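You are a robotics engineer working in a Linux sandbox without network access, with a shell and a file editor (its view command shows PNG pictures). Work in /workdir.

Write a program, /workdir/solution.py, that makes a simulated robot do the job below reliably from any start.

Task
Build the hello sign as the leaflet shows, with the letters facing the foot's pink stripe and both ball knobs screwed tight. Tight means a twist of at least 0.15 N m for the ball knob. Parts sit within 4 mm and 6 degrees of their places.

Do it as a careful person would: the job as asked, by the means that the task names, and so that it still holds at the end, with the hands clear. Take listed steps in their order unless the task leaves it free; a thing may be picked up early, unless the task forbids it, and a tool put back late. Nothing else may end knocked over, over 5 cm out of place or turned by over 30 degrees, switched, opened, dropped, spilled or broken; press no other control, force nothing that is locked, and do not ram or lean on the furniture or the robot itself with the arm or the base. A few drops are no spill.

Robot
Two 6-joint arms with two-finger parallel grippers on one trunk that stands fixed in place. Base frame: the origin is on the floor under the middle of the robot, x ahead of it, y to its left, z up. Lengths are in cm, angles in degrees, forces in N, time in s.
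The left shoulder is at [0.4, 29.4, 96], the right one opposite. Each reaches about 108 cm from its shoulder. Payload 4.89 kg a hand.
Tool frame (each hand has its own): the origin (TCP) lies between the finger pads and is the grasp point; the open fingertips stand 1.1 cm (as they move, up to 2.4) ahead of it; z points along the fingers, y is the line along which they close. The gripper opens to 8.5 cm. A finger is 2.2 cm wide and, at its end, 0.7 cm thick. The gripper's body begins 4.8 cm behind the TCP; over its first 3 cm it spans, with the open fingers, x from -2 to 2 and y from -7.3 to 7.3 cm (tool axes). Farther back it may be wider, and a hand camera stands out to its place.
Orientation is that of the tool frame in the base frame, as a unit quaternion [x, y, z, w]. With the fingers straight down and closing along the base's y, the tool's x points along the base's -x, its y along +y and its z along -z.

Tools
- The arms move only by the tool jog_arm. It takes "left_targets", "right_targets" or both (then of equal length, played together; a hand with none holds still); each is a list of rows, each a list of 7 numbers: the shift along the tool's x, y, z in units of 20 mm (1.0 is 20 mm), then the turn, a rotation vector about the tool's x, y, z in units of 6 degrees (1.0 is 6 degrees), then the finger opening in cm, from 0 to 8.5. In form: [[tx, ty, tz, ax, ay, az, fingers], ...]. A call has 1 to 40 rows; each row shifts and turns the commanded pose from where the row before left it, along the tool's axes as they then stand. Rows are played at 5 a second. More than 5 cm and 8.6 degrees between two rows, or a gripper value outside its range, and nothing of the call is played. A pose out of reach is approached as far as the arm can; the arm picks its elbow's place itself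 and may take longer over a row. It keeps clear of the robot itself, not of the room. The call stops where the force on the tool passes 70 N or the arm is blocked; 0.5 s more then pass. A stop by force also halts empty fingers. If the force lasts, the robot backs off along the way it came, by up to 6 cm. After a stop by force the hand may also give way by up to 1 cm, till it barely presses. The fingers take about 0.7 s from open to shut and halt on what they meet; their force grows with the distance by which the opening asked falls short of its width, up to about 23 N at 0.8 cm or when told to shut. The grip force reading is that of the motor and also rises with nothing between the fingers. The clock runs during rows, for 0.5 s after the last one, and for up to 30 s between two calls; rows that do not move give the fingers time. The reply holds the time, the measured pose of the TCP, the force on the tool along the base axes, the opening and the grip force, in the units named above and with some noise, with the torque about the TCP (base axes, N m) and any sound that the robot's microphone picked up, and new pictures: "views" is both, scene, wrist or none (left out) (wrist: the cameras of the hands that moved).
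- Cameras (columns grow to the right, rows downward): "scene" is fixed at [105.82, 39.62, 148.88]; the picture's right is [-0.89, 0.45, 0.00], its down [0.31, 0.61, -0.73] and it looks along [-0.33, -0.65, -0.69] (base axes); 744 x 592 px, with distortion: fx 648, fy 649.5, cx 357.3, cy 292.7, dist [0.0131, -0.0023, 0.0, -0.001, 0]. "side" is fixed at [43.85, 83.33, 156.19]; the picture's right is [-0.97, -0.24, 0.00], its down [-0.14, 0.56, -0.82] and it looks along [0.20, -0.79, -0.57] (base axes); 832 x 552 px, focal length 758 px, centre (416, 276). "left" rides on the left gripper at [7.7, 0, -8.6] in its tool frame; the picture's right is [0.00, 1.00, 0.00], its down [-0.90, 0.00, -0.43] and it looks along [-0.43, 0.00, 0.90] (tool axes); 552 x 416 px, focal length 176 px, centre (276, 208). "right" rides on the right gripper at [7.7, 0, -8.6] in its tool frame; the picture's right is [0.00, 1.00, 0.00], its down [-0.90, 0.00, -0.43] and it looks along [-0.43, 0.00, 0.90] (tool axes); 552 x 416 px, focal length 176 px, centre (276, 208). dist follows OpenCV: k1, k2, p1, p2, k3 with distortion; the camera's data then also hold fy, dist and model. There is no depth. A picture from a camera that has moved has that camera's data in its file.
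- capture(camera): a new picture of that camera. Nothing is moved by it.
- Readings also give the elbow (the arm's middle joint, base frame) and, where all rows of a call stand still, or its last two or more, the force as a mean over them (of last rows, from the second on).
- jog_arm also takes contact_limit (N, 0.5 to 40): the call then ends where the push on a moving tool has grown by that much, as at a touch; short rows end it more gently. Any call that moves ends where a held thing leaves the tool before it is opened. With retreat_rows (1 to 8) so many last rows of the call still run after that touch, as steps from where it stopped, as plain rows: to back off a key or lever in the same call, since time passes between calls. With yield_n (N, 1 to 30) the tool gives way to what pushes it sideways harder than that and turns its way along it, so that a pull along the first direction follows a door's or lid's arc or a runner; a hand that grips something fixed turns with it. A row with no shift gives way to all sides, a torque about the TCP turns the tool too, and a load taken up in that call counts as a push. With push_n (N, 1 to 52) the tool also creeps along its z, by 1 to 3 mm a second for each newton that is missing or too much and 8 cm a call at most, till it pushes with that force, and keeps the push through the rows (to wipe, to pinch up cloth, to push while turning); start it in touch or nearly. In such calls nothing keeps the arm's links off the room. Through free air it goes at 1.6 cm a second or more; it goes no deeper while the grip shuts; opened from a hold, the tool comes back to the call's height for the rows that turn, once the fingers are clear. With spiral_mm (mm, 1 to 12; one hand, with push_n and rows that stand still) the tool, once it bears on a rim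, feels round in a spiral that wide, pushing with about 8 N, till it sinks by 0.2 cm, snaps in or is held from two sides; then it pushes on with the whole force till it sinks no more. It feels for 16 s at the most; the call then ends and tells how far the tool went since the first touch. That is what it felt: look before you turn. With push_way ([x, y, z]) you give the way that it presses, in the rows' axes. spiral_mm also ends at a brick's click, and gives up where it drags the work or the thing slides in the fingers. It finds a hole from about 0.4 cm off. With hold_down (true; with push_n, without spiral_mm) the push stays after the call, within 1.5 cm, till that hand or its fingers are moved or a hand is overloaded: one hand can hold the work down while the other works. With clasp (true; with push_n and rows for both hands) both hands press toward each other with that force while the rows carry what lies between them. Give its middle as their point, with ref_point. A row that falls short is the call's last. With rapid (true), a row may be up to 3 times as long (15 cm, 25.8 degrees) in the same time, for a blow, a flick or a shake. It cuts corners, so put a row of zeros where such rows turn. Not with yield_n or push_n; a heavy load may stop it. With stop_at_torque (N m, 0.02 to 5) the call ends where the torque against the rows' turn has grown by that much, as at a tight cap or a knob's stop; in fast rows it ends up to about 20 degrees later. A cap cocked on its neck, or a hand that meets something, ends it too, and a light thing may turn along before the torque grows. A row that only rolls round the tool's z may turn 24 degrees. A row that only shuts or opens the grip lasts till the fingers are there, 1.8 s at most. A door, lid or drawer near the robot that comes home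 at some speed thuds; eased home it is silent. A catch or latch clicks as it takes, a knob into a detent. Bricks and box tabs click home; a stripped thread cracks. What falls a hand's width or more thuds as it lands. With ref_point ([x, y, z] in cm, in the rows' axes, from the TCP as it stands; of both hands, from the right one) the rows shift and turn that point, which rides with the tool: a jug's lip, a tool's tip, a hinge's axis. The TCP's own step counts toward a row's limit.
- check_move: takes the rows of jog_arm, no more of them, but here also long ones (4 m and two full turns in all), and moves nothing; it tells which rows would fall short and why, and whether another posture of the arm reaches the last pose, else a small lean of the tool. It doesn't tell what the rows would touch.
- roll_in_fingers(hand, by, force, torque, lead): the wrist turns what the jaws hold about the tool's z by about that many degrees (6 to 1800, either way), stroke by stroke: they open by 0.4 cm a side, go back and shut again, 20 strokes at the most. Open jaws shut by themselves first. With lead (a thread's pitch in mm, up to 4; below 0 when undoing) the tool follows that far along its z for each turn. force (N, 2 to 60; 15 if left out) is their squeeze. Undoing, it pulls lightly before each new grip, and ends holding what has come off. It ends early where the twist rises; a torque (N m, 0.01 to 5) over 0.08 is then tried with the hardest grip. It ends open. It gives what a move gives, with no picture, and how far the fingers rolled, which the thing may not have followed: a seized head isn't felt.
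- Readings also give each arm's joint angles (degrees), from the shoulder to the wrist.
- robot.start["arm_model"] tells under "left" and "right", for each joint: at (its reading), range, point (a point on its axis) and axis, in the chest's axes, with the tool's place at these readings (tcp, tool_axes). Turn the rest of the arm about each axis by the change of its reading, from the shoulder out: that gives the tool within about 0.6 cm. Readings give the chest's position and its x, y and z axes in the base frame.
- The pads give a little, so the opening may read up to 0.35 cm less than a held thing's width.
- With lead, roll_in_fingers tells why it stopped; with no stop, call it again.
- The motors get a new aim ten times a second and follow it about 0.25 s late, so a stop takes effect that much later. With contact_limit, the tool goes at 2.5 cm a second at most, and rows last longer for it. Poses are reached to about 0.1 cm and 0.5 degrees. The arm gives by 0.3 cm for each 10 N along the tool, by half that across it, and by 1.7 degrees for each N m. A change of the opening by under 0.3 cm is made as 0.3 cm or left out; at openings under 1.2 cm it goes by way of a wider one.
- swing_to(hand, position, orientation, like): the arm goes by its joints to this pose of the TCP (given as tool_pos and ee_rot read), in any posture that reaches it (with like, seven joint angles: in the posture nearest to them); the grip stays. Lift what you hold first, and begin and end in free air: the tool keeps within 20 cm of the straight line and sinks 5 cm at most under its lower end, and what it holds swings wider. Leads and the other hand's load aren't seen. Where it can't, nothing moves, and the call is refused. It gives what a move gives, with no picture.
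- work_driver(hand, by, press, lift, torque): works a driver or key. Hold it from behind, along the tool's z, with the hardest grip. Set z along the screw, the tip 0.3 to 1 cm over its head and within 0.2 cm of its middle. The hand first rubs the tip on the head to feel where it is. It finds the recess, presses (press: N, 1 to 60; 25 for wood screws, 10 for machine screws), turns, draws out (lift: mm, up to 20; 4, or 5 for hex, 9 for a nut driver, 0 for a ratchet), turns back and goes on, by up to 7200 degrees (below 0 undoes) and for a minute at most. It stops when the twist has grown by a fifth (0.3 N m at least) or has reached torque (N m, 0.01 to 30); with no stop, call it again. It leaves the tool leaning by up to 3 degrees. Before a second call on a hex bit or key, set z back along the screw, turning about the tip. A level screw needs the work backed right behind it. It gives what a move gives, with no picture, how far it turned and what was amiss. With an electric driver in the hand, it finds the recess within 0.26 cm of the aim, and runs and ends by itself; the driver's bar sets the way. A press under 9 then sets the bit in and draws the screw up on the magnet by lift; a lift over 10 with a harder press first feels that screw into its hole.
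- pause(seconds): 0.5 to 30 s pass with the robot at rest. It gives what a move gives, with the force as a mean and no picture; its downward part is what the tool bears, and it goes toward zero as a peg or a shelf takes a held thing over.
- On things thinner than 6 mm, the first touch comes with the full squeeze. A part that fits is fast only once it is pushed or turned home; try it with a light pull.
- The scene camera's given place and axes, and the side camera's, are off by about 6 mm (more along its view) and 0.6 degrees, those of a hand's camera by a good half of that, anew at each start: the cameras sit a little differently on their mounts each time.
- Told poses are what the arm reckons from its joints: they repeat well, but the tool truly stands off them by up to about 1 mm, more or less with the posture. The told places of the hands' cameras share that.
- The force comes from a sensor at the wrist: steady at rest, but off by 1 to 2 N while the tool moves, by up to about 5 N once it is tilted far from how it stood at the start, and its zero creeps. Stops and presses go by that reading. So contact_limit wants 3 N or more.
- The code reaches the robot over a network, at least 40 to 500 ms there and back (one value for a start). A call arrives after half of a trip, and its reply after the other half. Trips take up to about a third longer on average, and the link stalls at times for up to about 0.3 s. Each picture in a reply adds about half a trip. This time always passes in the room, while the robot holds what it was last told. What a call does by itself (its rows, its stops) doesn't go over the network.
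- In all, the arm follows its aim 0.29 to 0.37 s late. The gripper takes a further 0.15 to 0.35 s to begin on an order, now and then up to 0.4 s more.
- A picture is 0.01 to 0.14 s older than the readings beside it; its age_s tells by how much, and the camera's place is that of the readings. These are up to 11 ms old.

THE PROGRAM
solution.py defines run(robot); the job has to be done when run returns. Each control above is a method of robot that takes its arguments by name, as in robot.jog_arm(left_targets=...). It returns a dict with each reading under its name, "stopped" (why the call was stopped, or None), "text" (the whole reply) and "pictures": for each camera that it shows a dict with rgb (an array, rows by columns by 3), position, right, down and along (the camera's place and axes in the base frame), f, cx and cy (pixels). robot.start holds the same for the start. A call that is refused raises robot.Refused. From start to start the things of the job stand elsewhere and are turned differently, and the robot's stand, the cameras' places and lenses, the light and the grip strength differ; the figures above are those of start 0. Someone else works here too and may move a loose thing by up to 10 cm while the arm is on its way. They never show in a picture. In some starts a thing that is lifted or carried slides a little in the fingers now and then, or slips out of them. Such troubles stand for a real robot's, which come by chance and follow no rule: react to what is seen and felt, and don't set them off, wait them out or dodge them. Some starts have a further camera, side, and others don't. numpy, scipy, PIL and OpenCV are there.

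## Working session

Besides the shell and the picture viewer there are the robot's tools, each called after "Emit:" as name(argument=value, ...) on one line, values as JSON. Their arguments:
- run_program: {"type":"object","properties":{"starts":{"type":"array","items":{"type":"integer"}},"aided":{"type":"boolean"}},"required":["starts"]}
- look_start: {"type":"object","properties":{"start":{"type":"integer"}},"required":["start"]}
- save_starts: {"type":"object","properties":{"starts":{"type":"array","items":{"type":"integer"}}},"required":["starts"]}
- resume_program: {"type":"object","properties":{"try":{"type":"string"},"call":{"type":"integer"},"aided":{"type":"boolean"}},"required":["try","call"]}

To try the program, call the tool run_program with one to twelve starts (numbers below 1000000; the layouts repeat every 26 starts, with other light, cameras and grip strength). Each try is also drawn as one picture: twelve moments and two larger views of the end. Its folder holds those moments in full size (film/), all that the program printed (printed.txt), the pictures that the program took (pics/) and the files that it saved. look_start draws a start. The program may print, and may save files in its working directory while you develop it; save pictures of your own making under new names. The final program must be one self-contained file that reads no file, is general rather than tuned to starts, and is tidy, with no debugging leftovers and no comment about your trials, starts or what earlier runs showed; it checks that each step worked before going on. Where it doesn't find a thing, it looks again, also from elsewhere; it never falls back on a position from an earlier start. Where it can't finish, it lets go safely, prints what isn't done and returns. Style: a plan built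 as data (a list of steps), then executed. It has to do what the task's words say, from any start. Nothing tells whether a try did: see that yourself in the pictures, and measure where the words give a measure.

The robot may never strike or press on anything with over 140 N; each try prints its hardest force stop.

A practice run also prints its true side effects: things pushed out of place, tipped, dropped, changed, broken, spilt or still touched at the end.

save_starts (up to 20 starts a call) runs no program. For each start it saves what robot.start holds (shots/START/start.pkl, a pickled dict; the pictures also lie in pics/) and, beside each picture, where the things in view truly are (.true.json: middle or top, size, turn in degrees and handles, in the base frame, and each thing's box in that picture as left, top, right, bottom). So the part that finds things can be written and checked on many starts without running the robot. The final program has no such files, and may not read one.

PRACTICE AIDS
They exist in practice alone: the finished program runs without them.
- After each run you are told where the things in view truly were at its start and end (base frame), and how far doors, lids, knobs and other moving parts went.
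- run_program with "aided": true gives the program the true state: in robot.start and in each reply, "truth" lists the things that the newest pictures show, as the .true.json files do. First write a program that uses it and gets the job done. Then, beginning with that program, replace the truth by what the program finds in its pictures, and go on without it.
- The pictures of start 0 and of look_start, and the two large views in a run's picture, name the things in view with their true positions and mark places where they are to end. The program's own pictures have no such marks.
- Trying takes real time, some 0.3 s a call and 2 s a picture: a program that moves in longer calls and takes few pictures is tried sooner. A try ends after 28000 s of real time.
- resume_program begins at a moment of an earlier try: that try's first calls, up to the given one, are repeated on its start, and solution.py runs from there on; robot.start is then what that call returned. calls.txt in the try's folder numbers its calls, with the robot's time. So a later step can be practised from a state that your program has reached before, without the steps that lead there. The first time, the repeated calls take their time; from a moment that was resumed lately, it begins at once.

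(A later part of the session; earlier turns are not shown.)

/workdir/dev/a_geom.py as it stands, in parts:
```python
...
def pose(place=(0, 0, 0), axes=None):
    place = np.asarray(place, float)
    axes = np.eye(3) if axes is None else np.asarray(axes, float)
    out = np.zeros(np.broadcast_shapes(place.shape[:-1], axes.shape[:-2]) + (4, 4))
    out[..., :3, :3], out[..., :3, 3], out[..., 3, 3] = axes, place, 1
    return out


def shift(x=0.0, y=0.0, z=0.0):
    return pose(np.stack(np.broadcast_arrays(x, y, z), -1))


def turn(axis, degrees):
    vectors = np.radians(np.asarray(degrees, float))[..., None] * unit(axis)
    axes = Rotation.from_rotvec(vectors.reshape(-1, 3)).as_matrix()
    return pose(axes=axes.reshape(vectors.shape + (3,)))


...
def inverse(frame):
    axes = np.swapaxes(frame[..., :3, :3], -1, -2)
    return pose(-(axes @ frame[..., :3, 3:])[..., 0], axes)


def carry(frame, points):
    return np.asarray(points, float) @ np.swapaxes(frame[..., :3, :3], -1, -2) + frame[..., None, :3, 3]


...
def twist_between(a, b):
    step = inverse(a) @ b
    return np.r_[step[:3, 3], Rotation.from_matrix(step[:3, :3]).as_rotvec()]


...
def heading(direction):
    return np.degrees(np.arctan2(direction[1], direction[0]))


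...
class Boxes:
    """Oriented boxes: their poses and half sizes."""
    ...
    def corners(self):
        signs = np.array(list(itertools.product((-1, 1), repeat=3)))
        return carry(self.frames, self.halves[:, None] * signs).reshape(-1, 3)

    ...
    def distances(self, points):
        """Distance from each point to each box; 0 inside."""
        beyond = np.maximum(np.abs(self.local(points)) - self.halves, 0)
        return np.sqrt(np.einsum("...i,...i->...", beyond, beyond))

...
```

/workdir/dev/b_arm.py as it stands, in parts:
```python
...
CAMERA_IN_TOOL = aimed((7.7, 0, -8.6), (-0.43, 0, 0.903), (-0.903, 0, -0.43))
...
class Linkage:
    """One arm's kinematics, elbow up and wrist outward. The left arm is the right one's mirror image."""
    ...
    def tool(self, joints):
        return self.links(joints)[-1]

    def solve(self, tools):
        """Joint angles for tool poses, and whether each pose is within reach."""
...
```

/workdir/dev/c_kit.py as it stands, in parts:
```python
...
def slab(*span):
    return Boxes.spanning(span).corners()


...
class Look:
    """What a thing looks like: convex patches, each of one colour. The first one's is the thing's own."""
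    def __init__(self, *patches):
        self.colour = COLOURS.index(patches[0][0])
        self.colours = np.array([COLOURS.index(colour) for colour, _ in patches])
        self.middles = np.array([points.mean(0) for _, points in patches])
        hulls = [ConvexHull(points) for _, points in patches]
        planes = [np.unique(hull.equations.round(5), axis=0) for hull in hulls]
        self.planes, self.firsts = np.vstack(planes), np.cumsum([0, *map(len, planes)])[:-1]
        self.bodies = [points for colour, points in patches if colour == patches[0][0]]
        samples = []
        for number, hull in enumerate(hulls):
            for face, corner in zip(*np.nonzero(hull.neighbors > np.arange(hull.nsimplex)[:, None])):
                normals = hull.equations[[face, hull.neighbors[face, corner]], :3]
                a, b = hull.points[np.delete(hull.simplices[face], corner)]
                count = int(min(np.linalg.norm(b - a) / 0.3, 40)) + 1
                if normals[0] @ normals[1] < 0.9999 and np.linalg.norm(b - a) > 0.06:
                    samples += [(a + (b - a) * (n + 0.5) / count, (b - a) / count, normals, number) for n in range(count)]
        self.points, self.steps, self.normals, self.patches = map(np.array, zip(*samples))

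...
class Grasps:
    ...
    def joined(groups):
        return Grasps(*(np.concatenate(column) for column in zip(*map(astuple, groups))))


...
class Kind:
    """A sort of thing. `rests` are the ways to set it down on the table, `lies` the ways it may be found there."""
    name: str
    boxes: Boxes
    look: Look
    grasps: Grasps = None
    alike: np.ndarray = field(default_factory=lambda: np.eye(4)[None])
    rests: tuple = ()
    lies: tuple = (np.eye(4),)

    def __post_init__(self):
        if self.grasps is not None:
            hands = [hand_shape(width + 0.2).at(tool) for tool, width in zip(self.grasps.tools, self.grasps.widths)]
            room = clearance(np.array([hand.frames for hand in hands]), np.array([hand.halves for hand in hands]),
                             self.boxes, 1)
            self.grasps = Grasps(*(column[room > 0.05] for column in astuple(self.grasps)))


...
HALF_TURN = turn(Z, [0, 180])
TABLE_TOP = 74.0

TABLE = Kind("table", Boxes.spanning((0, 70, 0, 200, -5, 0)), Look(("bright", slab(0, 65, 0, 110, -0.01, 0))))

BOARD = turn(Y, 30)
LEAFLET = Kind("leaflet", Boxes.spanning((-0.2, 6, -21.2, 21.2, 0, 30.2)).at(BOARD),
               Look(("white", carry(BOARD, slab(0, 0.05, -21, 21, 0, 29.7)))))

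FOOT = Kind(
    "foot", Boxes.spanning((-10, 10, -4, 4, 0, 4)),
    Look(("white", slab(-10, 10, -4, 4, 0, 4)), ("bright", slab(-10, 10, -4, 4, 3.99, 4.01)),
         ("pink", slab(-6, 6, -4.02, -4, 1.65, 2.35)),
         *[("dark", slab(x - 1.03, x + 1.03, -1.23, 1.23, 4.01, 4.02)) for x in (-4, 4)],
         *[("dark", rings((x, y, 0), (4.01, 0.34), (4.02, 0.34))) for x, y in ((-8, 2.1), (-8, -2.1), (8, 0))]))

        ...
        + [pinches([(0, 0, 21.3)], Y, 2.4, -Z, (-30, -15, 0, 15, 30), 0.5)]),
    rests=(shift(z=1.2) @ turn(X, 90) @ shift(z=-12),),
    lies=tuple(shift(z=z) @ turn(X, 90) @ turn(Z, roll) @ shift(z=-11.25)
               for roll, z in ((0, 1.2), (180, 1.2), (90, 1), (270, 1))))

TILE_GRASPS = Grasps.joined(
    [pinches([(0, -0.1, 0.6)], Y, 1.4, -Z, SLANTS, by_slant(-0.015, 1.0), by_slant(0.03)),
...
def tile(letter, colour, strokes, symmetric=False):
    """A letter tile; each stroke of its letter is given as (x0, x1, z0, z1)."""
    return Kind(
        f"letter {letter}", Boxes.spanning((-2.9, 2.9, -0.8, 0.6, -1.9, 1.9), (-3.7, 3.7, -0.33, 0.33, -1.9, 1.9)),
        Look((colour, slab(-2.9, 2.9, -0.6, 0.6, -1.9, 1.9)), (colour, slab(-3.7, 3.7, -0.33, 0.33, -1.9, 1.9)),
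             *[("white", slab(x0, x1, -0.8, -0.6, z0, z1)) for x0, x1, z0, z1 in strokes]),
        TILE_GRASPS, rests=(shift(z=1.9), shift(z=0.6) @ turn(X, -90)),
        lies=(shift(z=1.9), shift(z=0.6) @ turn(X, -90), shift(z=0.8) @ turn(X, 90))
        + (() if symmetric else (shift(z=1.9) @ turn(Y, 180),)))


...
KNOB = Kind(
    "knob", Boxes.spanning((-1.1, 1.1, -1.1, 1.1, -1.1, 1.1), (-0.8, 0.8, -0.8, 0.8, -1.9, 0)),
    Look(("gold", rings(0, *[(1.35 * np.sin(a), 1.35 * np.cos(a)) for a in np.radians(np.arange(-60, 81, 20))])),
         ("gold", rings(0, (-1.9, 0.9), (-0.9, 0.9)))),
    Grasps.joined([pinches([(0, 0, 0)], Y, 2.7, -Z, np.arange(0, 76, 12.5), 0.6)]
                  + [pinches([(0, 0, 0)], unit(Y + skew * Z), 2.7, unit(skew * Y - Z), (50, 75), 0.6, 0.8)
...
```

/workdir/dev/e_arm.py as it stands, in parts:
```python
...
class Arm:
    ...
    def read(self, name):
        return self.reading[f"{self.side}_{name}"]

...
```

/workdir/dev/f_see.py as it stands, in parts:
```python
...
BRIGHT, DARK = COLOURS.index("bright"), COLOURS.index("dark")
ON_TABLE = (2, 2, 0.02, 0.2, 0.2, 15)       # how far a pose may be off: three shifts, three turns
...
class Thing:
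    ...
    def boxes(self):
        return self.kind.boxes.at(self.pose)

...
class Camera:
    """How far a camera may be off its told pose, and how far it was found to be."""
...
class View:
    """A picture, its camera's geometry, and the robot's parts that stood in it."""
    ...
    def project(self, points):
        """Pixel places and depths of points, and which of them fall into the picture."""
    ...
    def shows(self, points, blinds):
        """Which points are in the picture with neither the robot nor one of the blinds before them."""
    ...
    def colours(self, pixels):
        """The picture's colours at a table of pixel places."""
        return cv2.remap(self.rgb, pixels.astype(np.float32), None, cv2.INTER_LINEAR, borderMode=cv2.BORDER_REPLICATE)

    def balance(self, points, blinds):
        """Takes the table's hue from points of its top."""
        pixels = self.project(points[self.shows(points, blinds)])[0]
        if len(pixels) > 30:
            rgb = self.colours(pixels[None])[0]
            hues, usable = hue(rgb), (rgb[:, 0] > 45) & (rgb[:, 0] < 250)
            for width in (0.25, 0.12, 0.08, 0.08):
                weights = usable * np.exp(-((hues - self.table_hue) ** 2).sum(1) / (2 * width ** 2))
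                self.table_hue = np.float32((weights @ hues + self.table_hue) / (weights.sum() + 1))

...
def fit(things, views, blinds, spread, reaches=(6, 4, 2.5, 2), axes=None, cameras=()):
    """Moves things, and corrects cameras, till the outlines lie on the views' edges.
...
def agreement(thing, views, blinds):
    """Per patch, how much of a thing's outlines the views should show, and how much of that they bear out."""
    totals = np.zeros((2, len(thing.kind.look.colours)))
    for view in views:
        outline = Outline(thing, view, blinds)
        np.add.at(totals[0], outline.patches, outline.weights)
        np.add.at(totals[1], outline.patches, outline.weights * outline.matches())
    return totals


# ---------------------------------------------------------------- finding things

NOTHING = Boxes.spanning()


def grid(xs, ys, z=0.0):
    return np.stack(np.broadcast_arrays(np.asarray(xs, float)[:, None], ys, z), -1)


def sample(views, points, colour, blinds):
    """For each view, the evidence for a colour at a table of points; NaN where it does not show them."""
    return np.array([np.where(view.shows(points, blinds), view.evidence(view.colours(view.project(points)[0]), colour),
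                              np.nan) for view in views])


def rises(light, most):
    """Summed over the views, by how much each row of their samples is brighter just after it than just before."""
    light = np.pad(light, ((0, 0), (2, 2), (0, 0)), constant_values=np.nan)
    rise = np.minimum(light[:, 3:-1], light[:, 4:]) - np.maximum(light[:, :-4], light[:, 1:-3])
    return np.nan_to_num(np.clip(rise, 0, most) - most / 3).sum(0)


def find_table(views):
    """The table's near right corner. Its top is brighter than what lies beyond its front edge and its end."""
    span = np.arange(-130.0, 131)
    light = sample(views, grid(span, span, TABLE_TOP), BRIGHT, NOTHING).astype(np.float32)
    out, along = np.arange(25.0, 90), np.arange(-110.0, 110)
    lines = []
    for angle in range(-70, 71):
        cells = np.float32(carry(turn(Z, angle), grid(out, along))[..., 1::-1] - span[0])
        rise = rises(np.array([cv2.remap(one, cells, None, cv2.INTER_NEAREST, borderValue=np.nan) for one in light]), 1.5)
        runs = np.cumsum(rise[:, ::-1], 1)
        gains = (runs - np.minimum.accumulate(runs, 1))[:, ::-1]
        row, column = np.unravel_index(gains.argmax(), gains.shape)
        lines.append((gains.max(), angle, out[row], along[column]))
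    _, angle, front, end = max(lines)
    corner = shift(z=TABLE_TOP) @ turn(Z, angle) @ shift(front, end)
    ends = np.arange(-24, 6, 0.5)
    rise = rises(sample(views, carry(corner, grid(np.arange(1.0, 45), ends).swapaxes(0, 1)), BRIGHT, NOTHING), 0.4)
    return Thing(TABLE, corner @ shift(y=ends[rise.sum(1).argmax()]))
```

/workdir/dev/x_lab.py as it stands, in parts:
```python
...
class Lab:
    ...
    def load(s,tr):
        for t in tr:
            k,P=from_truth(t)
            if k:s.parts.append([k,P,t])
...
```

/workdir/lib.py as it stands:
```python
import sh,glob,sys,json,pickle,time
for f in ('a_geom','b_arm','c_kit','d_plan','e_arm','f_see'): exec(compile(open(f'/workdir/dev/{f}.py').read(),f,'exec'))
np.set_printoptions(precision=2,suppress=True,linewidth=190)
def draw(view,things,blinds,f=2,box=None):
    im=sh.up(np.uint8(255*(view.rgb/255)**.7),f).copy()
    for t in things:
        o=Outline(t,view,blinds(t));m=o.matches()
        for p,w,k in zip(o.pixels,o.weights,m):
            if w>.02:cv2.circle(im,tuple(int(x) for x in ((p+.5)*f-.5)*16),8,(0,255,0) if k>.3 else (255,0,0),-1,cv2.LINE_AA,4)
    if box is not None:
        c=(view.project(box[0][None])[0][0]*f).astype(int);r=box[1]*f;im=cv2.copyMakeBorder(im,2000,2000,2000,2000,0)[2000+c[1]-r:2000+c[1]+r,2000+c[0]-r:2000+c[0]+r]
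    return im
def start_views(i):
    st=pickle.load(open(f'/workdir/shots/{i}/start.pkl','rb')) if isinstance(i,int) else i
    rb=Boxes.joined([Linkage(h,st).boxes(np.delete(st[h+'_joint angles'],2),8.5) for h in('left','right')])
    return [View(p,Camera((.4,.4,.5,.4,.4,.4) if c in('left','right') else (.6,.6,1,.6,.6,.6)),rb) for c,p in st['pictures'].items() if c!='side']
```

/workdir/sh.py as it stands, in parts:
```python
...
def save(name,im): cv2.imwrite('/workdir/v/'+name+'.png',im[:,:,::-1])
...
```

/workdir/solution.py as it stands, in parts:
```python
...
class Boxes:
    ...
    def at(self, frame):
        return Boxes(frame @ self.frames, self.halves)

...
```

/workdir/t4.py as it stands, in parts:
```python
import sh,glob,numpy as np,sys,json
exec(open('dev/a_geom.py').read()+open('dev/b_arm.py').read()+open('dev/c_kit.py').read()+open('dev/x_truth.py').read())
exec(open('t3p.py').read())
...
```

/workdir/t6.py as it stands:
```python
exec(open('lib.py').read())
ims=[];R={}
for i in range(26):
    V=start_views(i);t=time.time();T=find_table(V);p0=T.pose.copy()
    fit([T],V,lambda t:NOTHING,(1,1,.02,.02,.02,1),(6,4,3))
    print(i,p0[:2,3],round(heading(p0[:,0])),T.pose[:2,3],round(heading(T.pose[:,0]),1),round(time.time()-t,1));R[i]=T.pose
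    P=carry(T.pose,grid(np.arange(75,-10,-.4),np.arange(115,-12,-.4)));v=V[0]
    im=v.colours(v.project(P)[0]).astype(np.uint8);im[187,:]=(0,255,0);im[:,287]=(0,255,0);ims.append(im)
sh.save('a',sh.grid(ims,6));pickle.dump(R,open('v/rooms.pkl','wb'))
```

View /workdir/v/a.png

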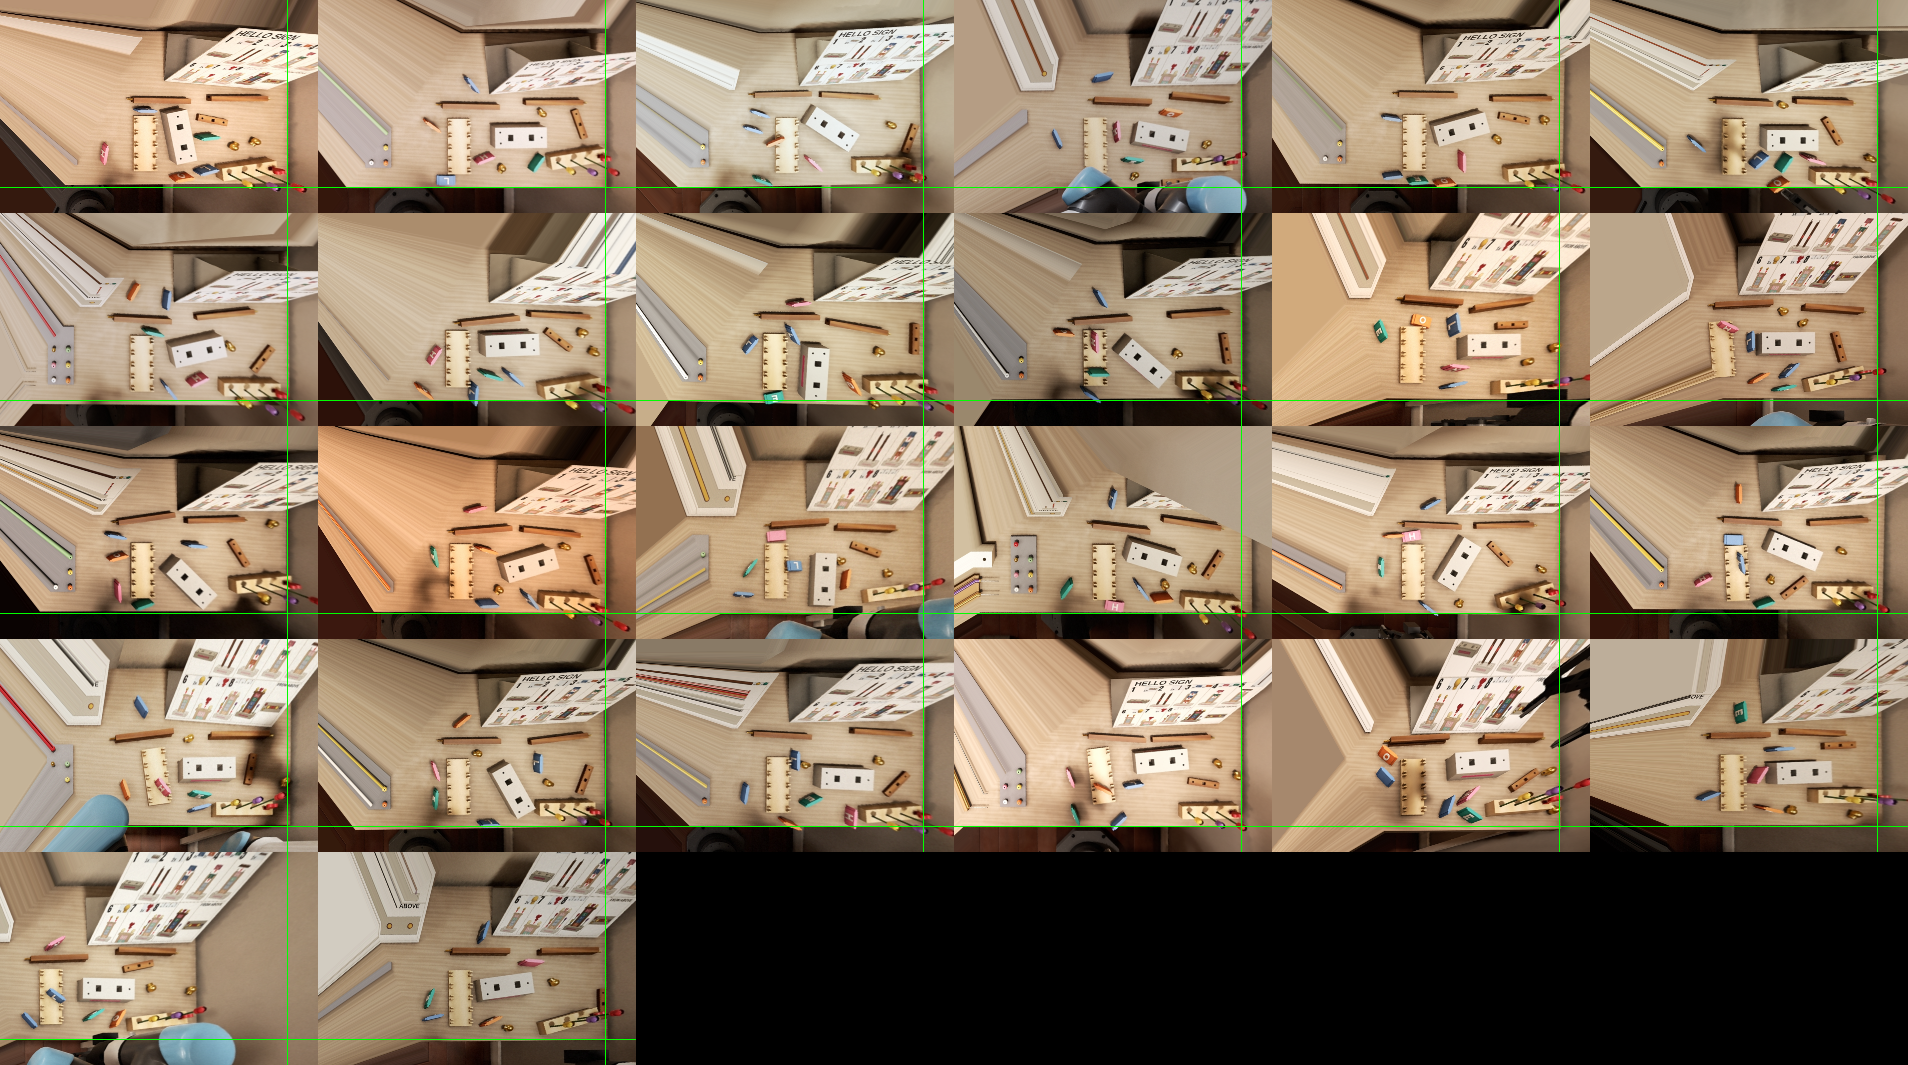

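```bash
cd /workdir && python3 - <<'E'
s=open('dev/f_see.py').read()
i=s.index('        row, column = np.unravel_index(gains.argmax()')
s=s[:i]+'''        row = gains.max(1).argmax()
        lines.append((gains.max(), angle, out[row], gains[row]))
    _, angle, front, gains = max(lines)
    edge = shift(z=TABLE_TOP) @ turn(Z, angle) @ shift(x=front)
    ends = np.arange(-110, 60, 0.5)
    rise = rises(sample(views, carry(edge, grid(np.arange(1.0, 45), ends).swapaxes(0, 1)), BRIGHT, NOTHING), 0.4)
    return Thing(TABLE, edge @ shift(y=ends[(rise.sum(1) + 0.4 * np.interp(ends, along, gains)).argmax()]))
'''
open('dev/f_see.py','w').write(s)
E
python3 t6.py | sed -n '3p;5p;8p;14p;18p;19p;25p'
```

```text
2 [ 56.  -68.5] 0 [ 55.35 -68.39] -0.2 0.9
4 [ 66. -58.] 0 [ 65.59 -58.21] 0.2 1.1
7 [ 65. -68.] 0 [ 64.78 -68.08] -0.3 1.0
13 [ 57. -61.] 0 [ 56.17 -60.97] -0.1 1.1
17 [ 56.  -56.5] 0 [ 55.26 -56.21] -0.1 0.9
18 [  4.24 -73.54] -45 [  4.56 -73.16] -45.1 0.8
24 [ 66.  -56.5] 0 [ 65.2  -56.85] -0.0 0.9
```

Emit:
save_starts(starts=[104,105,106,107,108,109,110,111,112,113,114,115,116,117,118,119,120,121,122,123])

```text
shots/104: start.pkl, pics/000_scene.true.json, pics/000_right.true.json, pics/000_left.true.json, pics/000_side.true.json
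shots/105: start.pkl, pics/000_scene.true.json, pics/000_right.true.json, pics/000_left.true.json, pics/000_side.true.json
shots/106: start.pkl, pics/000_scene.true.json, pics/000_right.true.json, pics/000_left.true.json, pics/000_side.true.json
shots/107: start.pkl, pics/000_scene.true.json, pics/000_right.true.json, pics/000_left.true.json, pics/000_side.true.json
shots/108: start.pkl, pics/000_scene.true.json, pics/000_right.true.json, pics/000_left.true.json, pics/000_side.true.json
shots/109: start.pkl, pics/000_scene.true.json, pics/000_right.true.json, pics/000_left.true.json, pics/000_side.true.json
shots/110: start.pkl, pics/000_scene.true.json, pics/000_right.true.json, pics/000_left.true.json, pics/000_side.true.json
shots/111: start.pkl, pics/000_scene.true.json, pics/000_right.true.json, pics/000_left.true.json, pics/000_side.true.json
shots/112: start.pkl, pics/000_scene.true.json, pics/000_right.true.json, pics/000_left.true.json, pics/000_side.true.json
shots/113: start.pkl, pics/000_scene.true.json, pics/000_right.true.json, pics/000_left.true.json, pics/000_side.true.json
shots/114: start.pkl, pics/000_scene.true.json, pics/000_right.true.json, pics/000_left.true.json, pics/000_side.true.json
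shots/115: start.pkl, pics/000_scene.true.json, pics/000_right.true.json, pics/000_left.true.json, pics/000_side.true.json
shots/116: start.pkl, pics/000_scene.true.json, pics/000_right.true.json, pics/000_left.true.json, pics/000_side.true.json
shots/117: start.pkl, pics/000_scene.true.json, pics/000_right.true.json, pics/000_left.true.json, pics/000_side.true.json
shots/118: start.pkl, pics/000_scene.true.json, pics/000_right.true.json, pics/000_left.true.json, pics/000_side.true.json
shots/119: start.pkl, pics/000_scene.true.json, pics/000_right.true.json, pics/000_left.true.json, pics/000_side.true.json
shots/120: start.pkl, pics/000_scene.true.json, pics/000_right.true.json, pics/000_left.true.json, pics/000_side.true.json
shots/121: start.pkl, pics/000_scene.true.json, pics/000_right.true.json, pics/000_left.true.json, pics/000_side.true.json
shots/122: start.pkl, pics/000_scene.true.json, pics/000_right.true.json, pics/000_left.true.json, pics/000_side.true.json
shots/123: start.pkl, pics/000_scene.true.json, pics/000_right.true.json, pics/000_left.true.json, pics/000_side.true.json
```

Emit:
save_starts(starts=[124,125,126,127,128,129,135,148,151,152,154,161,174,177,178,180,187,200,203,206])

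```text
shots/124: start.pkl, pics/000_scene.true.json, pics/000_right.true.json, pics/000_left.true.json, pics/000_side.true.json
shots/125: start.pkl, pics/000_scene.true.json, pics/000_right.true.json, pics/000_left.true.json, pics/000_side.true.json
shots/126: start.pkl, pics/000_scene.true.json, pics/000_right.true.json, pics/000_left.true.json, pics/000_side.true.json
shots/127: start.pkl, pics/000_scene.true.json, pics/000_right.true.json, pics/000_left.true.json, pics/000_side.true.json
shots/128: start.pkl, pics/000_scene.true.json, pics/000_right.true.json, pics/000_left.true.json, pics/000_side.true.json
shots/129: start.pkl, pics/000_scene.true.json, pics/000_right.true.json, pics/000_left.true.json, pics/000_side.true.json
shots/135: start.pkl, pics/000_scene.true.json, pics/000_right.true.json, pics/000_left.true.json, pics/000_side.true.json
shots/148: start.pkl, pics/000_scene.true.json, pics/000_right.true.json, pics/000_left.true.json, pics/000_side.true.json
shots/151: start.pkl, pics/000_scene.true.json, pics/000_right.true.json, pics/000_left.true.json, pics/000_side.true.json
shots/152: start.pkl, pics/000_scene.true.json, pics/000_right.true.json, pics/000_left.true.json, pics/000_side.true.json
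shots/154: start.pkl, pics/000_scene.true.json, pics/000_right.true.json, pics/000_left.true.json, pics/000_side.true.json
shots/161: start.pkl, pics/000_scene.true.json, pics/000_right.true.json, pics/000_left.true.json, pics/000_side.true.json
shots/174: start.pkl, pics/000_scene.true.json, pics/000_right.true.json, pics/000_left.true.json, pics/000_side.true.json
shots/177: start.pkl, pics/000_scene.true.json, pics/000_right.true.json, pics/000_left.true.json, pics/000_side.true.json
shots/178: start.pkl, pics/000_scene.true.json, pics/000_right.true.json, pics/000_left.true.json, pics/000_side.true.json
shots/180: start.pkl, pics/000_scene.true.json, pics/000_right.true.json, pics/000_left.true.json, pics/000_side.true.json
shots/187: start.pkl, pics/000_scene.true.json, pics/000_right.true.json, pics/000_left.true.json, pics/000_side.true.json
shots/200: start.pkl, pics/000_scene.true.json, pics/000_right.true.json, pics/000_left.true.json, pics/000_side.true.json
shots/203: start.pkl, pics/000_scene.true.json, pics/000_right.true.json, pics/000_left.true.json, pics/000_side.true.json
shots/206: start.pkl, pics/000_scene.true.json, pics/000_right.true.json, pics/000_left.true.json, pics/000_side.true.json
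```

```bash
cd /workdir && cat > t7.py <<'E'
exec(open('lib.py').read())
R=pickle.load(open('v/rooms.pkl','rb'));out=[]
for i in sorted(int(p.split('/')[1]) for p in glob.glob('shots/*')):
    if i<26:continue
    V=start_views(i);T=find_table(V)
    fit([T],V,lambda t:NOTHING,(1,1,.02,.02,.02,1),(6,4,3))
    d=twist_between(R[i%26],T.pose);out.append(d[[0,1,5]]*[1,1,57.3])
    if abs(d[:2]).max()>1.5:print(i,i%26,out[-1])
print(np.std(out,0),np.abs(out).max(0))
for i in (0,104,5,109,135):
    st=pickle.load(open(f'shots/{i}/start.pkl','rb'));print(i,st['pictures']['scene']['position'],st['left_tool_pos'],st['right_tool_pos'])
E
python3 t7.py
```

```text
52 0 [ 0.82 -3.88  0.06]
104 0 [ 1.75 -3.11  0.59]
109 5 [-0.74 -3.5  -1.12]
110 6 [-0.22  1.83 -0.55]
112 8 [-0.06  2.42  0.11]
114 10 [ 0.14  2.25 -0.32]
115 11 [0.25 1.57 0.08]
118 14 [-0.09  2.29  0.28]
124 20 [-0.01 -4.31  0.18]
127 23 [ 0.58 -1.71  0.51]
135 5 [-0.02 -2.86 -0.18]
152 22 [0.05 2.08 0.49]
161 5 [-0.67 -5.25 -0.77]
177 21 [-0.85  1.67 -0.62]
187 5 [-0.13 -2.99 -0.59]
200 18 [-0.09  7.9  -0.41]
[0.54 2.19 0.42] [1.75 7.9  1.12]
0 [105.82  39.62 148.88] [59.79, 3.2, 102.05] [45.05, -46.49, 102.43]
104 [116.42  27.98 152.26] [65.04, 7.84, 101.33] [48.32, -38.52, 110.1]
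5 [ 34.81 131.55 170.34] [45.24, 52.04, 101.82] [47.22, 4.21, 108.9]
109 [ 62.84 106.21 148.03] [40.68, 57.6, 101.45] [55.92, 3.67, 105.78]
135 [-11.48  69.76 142.65] [40.81, 47.34, 110.49] [47.44, -0.73, 108.28]
```

```bash
cd /workdir && cat > t8.py <<'E'
exec(open('lib.py').read())
ims=[]
for i in map(int,sys.argv[1:]):
    V=start_views(i);T=find_table(V)
    fit([T],V,lambda t:NOTHING,(1,1,.02,.02,.02,1),(6,4,3))
    P=carry(T.pose,grid(np.arange(50,-10,-.2),np.arange(35,-20,-.2)))
    for v in V:
        im=(v.colours(v.project(P)[0])*v.shows(P,NOTHING)[...,None]).astype(np.uint8);im[250,::4]=(0,255,0);im[::4,175]=(0,255,0);ims.append(im)
sh.save('a',sh.grid(ims,6))
E
python3 t8.py 104 161 200 124 0 109
```

```text
(no output)
```

View /workdir/v/a.png

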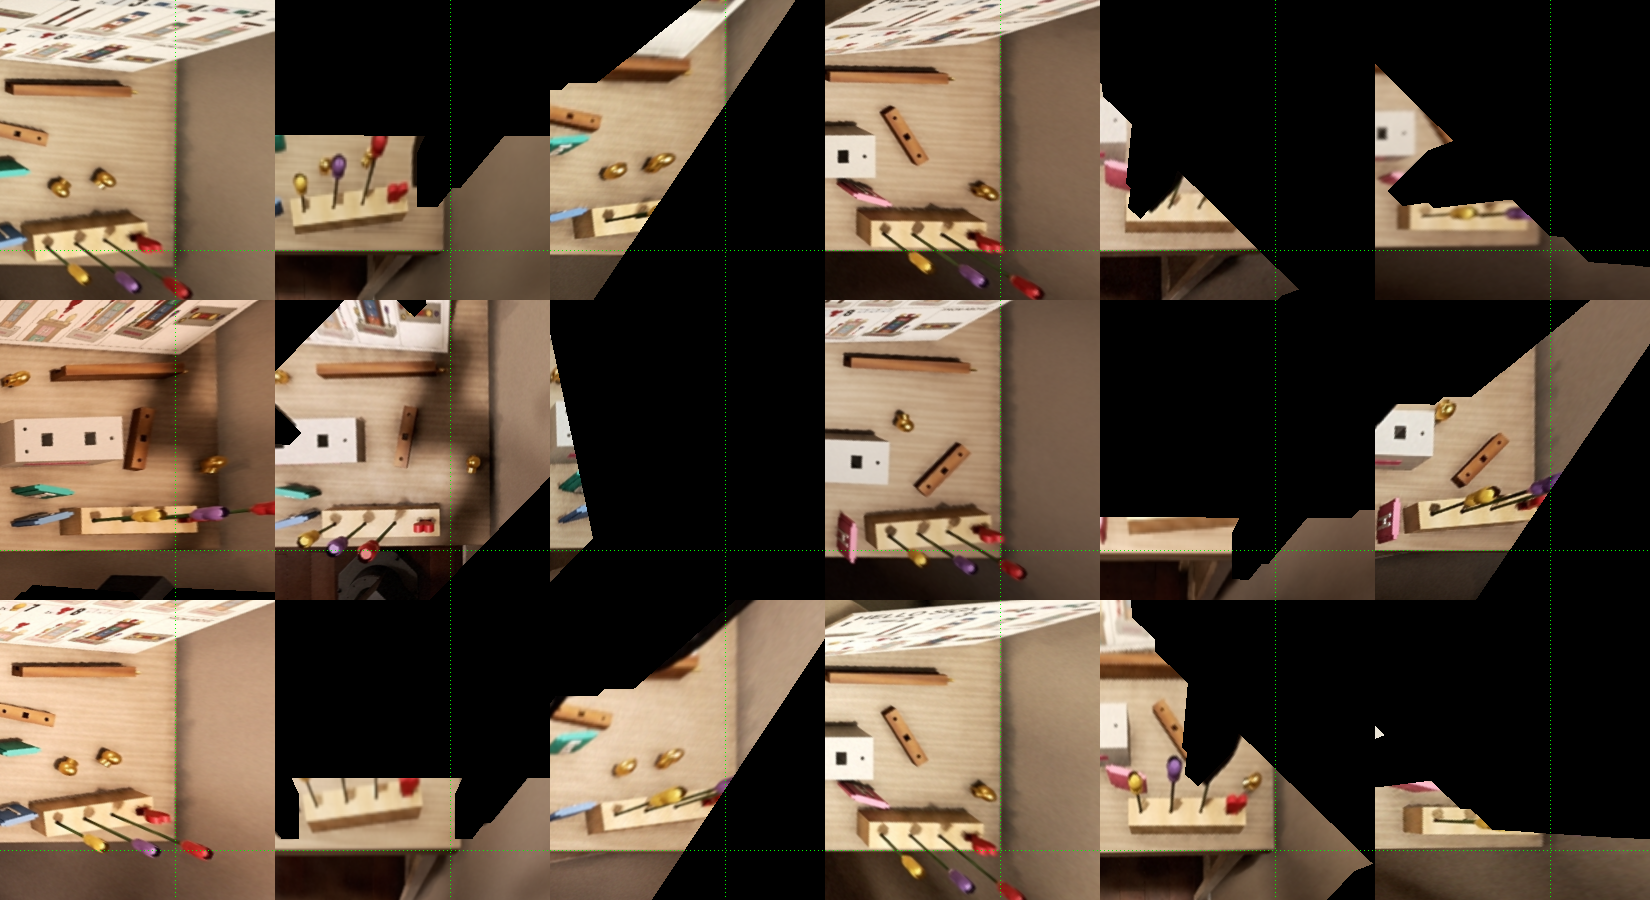

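```bash
cd /workdir && python3 - <<'E'
s=open('dev/c_kit.py').read()
s=s.replace('''"""A sort of thing. `rests` are the ways to set it down on the table, `lies` the ways it may be found there."""''',
'''"""A sort of thing.

    `alike` are the turns that leave it the same, `twins` those that leave its outline the same; `rests` are the ways
    to set it down on the table, and `lies` the ways in which it may be found there.
    """''')
s=s.replace('''    rests: tuple = ()
''','''    twins: np.ndarray = field(default_factory=lambda: np.eye(4)[None])
    rests: tuple = ()
''')
s=s.replace('''TABLE_TOP = 74.0
''','''FLIPS = np.concatenate([HALF_TURN, turn(X, 180) @ HALF_TURN])
TABLE_TOP = 74.0
''')
s=s.replace('Look(("bright", slab(0, 65, 0, 110, -0.01, 0)))','Look(("table", slab(0, 65, 0, 110, -0.01, 0)))')
s=s.replace('''Look(("white", carry(BOARD, slab(0, 0.05, -21, 21, 0, 29.7)))))''','''Look(*[("white", carry(BOARD, slab(0, 0.05, -21, 21, *span))) for span in ((0, 2), (1, 29.7))]))''')
s=s.replace('''((-8, 2.1), (-8, -2.1), (8, 0))]))''','''((-8, 2.1), (-8, -2.1), (8, 0))]),
    twins=HALF_TURN)''')
s=s.replace('''    rests=(shift(z=1.2) @ turn(X, 90) @ shift(z=-12),),
    lies=tuple(shift(z=z) @ turn(X, 90) @ turn(Z, roll) @ shift(z=-11.25)
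               for roll, z in ((0, 1.2), (180, 1.2), (90, 1), (270, 1))))''','''    twins=shift(z=11.25) @ FLIPS @ shift(z=-11.25), rests=(shift(z=1.2) @ turn(X, 90) @ shift(z=-12),),
    lies=(shift(z=1.2) @ turn(X, 90) @ shift(z=-11.25), shift(z=1) @ turn(Y, 90) @ shift(z=-11.25)))''')
s=s.replace('''        TILE_GRASPS, rests=(shift(z=1.9), shift(z=0.6) @ turn(X, -90)),
        lies=(shift(z=1.9), shift(z=0.6) @ turn(X, -90), shift(z=0.8) @ turn(X, 90))
        + (() if symmetric else (shift(z=1.9) @ turn(Y, 180),)))''','''        TILE_GRASPS, twins=HALF_TURN if symmetric else FLIPS, rests=TILE_RESTS, lies=TILE_RESTS)''')
s=s.replace('''TILE_GRASPS = Grasps''','''TILE_RESTS = (shift(z=1.9), shift(z=0.6) @ turn(X, -90))
TILE_GRASPS = Grasps''')
s=s.replace('''        self.bodies = [points for colour, points in patches if colour == patches[0][0]]
''','')
open('dev/c_kit.py','w').write(s)

s=open('dev/f_see.py').read()
i=s.index('    ends = np.arange(-110, 60, 0.5)')
s=s[:i]+'''    for view in views:
        view.balance(carry(edge, grid(np.arange(2.0, 36), along[gains.argmax()] + np.arange(5.0, 70))), NOTHING)
    return Thing(TABLE, to_table_end(edge, along, views, 0.4 * gains))


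def to_table_end(edge, ends, views, bonus=0.0):
    """Slides a pose along the table's front edge to where the table ends."""
    points = carry(edge, grid(np.arange(1.0, 45), ends).swapaxes(0, 1))
    rise = sum(rises(sample(views, points, colour, NOTHING), 0.5) for colour in (BRIGHT, TABLE.look.colour))
    return edge @ shift(y=ends[(rise.sum(1) + bonus).argmax()])


def guesses(kind, views, table, blinds, area, count=3, cell=0.5):
    """Poses in which a kind of thing best covers its colour, as the views agree on it; the likeliest first."""
    xs, ys = np.arange(*area[:2], cell), np.arange(*area[2:], cell)
    span = cell * np.arange(-1, 1.001, 1 / int(np.abs(kind.boxes.corners()).max() / cell + 5))
    span *= len(span) // 2
    found = []
    for lie in kind.lies:
        middle = carry(lie, kind.look.middles[:1])[0]
        evidence = sample(views, carry(table, grid(xs, ys, middle[2])), kind.look.colour, blinds)
        level = np.float32(np.nansum(evidence, 0) / (np.isfinite(evidence).sum(0) + 0.7))
        turned = turn(Z, np.arange(0, 360 if kind in (KNOB, LEAFLET) or kind.name.endswith("tulip") else 180, 6))
        turned = turned @ shift(-middle[0], -middle[1]) @ lie
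        scores = []
        for frame in turned:
            away = kind.boxes.at(frame).distances(grid(span, span, middle[2])).min(-1)
            inside, ring = away < 0.05, (away > 0.4) & (away < 1.4)
            kernel = np.float32(inside / inside.sum() - 0.7 * ring / ring.sum())
            scores.append(cv2.filter2D(level, -1, kernel, borderType=cv2.BORDER_CONSTANT))
        best, which = np.max(scores, 0), np.argmax(scores, 0)
        for _ in range(count):
            i, j = np.unravel_index(best.argmax(), best.shape)
            found.append((best[i, j], table @ shift(xs[i], ys[j]) @ turned[which[i, j]]))
            best[np.hypot(xs[:, None] - xs[i], ys - ys[j]) < 3] = -1
    found.sort(key=lambda pair: -pair[0])
    return [frame for score, frame in found if score > max(0.55 * found[0][0], 0.08)]


def merit(thing, views, blinds):
    expected, borne = agreement(thing, views, blinds).sum(1)
    return borne - 0.3 * expected


def likeness(thing, views, blinds):
    """How much of a thing's own outline the views should show, and which share of that they bear out."""
    look = thing.kind.look
    expected, borne = agreement(thing, views, blinds)[:, look.colours == look.colour].sum(1)
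    return expected, borne / (expected + 1)


def turn_right_way(thing, views, blinds):
    """Picks the twin pose whose marks the views bear out best, and tells by how much it leads."""
    merits = np.array([merit(Thing(thing.kind, thing.pose @ twin), views, blinds) for twin in thing.kind.twins])
    thing.pose = thing.pose @ thing.kind.twins[merits.argmax()]
    return merits.max() - np.sort(np.r_[-np.inf, merits])[-2]
'''
s=s.replace('''        pixels = self.project(points[self.shows(points, blinds)])[0]''','''        pixels = self.project(points[self.shows(points, blinds)])[0]''')
open('dev/f_see.py','w').write(s)
E
cat >> lib.py <<'E'
def data_views(run):
    S=sh.load(run);st=pickle.load(open(f'/workdir/runs/{run}/start.pkl','rb'));tr={}
    for s in S:
        for t in s['r']['truth']:tr[(t['name'],tuple(t['centre']))]=t
    h=S[1]['cam'];o='left' if h=='right' else 'right';L=Linkage(h,st);q=np.delete(st[o+'_joint angles'],2)
    idle=Linkage(o,st).boxes([q[0],-30,115,85,90,q[5]],8.5);cams={h:Camera((.4,.4,.5,.4,.4,.4)),'scene':Camera((.6,.6,1,.6,.6,.6))};V=[]
    for s in S:
        p=s['pic']
        if s['cam']==h:T=pose(p['position'],np.stack([p['right'],p['down'],p['along']],1))@inverse(CAMERA_IN_TOOL)
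        else:T=L.tool(np.delete(st[h+'_joint angles'],2));T[2,3]=106
        V.append(View(p,cams[s['cam']],Boxes.joined([idle,L.boxes(L.solve(T)[0],8.5)])))
    return V,list(cams.values()),list(tr.values()),st
E
cat > t9.py <<'E'
exec(open('lib.py').read())
for n in map(int,sys.argv[1:]):
    V,cams,tr,st=data_views(f'010_start{n}');t0=time.time()
    T=find_table(start_views(st));p0=T.pose.copy()
    top=carry(T.pose,grid(np.arange(2.,38),np.arange(2.,80)))
    for v in V:v.balance(top,NOTHING)
    T.pose=to_table_end(T.pose,np.arange(-14,8,.5),V)
    G=guesses(LEAFLET,V,T.pose,NOTHING,(25,60,5,55),1,1.);Lf=Thing(LEAFLET,G[0]);g0=inverse(T.pose)@G[0]
    fit([Lf],V,lambda t:NOTHING,ON_TABLE,(10,6,4,2.5))
    G=guesses(FOOT,V,T.pose,Lf.boxes,(-2,45,-2,80));F=Thing(FOOT,G[0]);fit([F],V,lambda t:Lf.boxes,ON_TABLE);lead=turn_right_way(F,V,Lf.boxes)
    A=[T,Lf,F];bl=lambda t:Boxes.joined([a.boxes for a in A[1:] if a is not t])
    fit(A,V,bl,ON_TABLE,(8,6,4,3,2,2),cameras=cams)
    ft=[t for t in tr if t['name']=='sign foot'][0];l=inverse(T.pose)@Lf.pose
    print(n,'tab',T.pose[:2,3],(T.pose-p0)[:2,3],'leaf',g0[:2,3],l[:2,3],round(heading(l[:,0]),1),'foot',F.pose[:2,3]-ft['centre'][:2],round(heading(F.pose[:,0])-ft['yaw'],1),round(lead),np.array([likeness(a,V,bl(a))[1] for a in A]),cams[0].error*[1,1,1,57,57,57],round(time.time()-t0,1))
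sh.save('a',sh.grid([draw(v,A,bl,1) for v in V[1:]],3))
E
python3 t9.py 26 27 28 29 30 31 32 33 34 35 36 37
```

```text
26 tab [ 60.48 -63.42] [-0.52  2.58] leaf [52.48 29.  ] [53.75 29.48] 2.7 foot [-0.05 -0.04] -0.2 103 [0.44 0.11 0.71] [ 0.02  0.43  0.54  0.39 -0.28 -0.5 ] 3.4
27 tab [ 60.39 -63.42] [-0.61 -1.42] leaf [38.48 24.95] [39.74 26.03] 5.9 foot [-0.09 -0.2 ] -0.6 105 [0.44 0.57 0.68] [ 0.3  -0.08  0.04  0.16 -0.23 -0.17] 3.2
28 tab [ 55.55 -68.35] [-0.45 -0.35] leaf [59.52 29.  ] [58.35 28.85] -177.2 foot [ 0.03 -0.02] 0.2 95 [0.36 0.08 0.72] [-0.06 -0.37 -0.24 -0.   -0.06 -0.27] 3.1
29 tab [ 55.53 -68.34] [0.53 0.66] leaf [47.52 24.  ] [47.24 25.26] -178.9 foot [ 0.03 -0.03] 0.3 44 [0.34 0.04 0.58] [-0.51  0.18  0.08 -0.31 -0.23  0.17] 3.3
30 tab [ 65.63 -58.39] [0.63 1.61] leaf [51.48 33.  ] [50.01 35.78] 2.1 foot [ 0.08 -0.08] -0.0 27 [0.47 0.03 0.44] [-0.11  0.17 -1.05 -0.16 -0.04 -0.36] 3.5
31 tab [77.15  1.4 ] [-0.63 -0.02] leaf [51.48 28.  ] [52.49 28.3 ] 4.4 foot [ 0.11 -0.15] 0.0 88 [0.24 0.06 0.48] [ 0.3  -0.02  0.11 -0.04 -0.46  0.08] 3.5
32 tab [ 55.48 -63.33] [-0.52 -2.33] leaf [52.48 26.  ] [53.39 25.42] -2.4 foot [-0.12 -0.05] -0.3 95 [0.38 0.1  0.55] [-0.04  0.02  0.11  0.14  0.4  -0.39] 3.3
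33 tab [ 65.54 -68.39] [0.54 0.61] leaf [44.52 26.  ] [44.89 27.45] -178.5 foot [-0.    0.03] 0.4 53 [0.46 0.05 0.67] [ 0.21  0.28 -0.47 -0.16  0.2  -0.08] 3.0
34 tab [ 65.57 -58.44] [-0.43  0.56] leaf [59.52 26.  ] [60.02 24.67] -177.4 foot [-0.01  0.04] 0.0 45 [0.4  0.07 0.64] [ 0.16 -0.44  0.5   0.12 -0.26 -0.32] 3.3
35 tab [ 55.61 -63.38] [ 0.61 -0.38] leaf [47.52 26.  ] [46.96 26.48] 178.3 foot [ 0.06 -0.12] -0.0 93 [0.3  0.1  0.56] [-0.15  0.21 -0.12  0.02  0.05 -0.18] 3.6
36 tab [ 65.36 -76.66] [ -0.64 -14.66] leaf [59.52 33.  ] [61.35 34.9 ] -177.8 foot [-0.12 -0.09] 0.2 44 [0.07 0.04 0.42] [ 0.21 -0.4   0.07  0.4   0.23 -0.04] 3.4
37 tab [ 55.51 -68.42] [ 0.51 -0.42] leaf [59.52 35.  ] [58.91 33.85] 178.1 foot [ 0.02 -0.11] -0.0 85 [0.39 0.08 0.55] [-0.13 -0.    0.04  0.24 -0.12  0.43] 3.3
```

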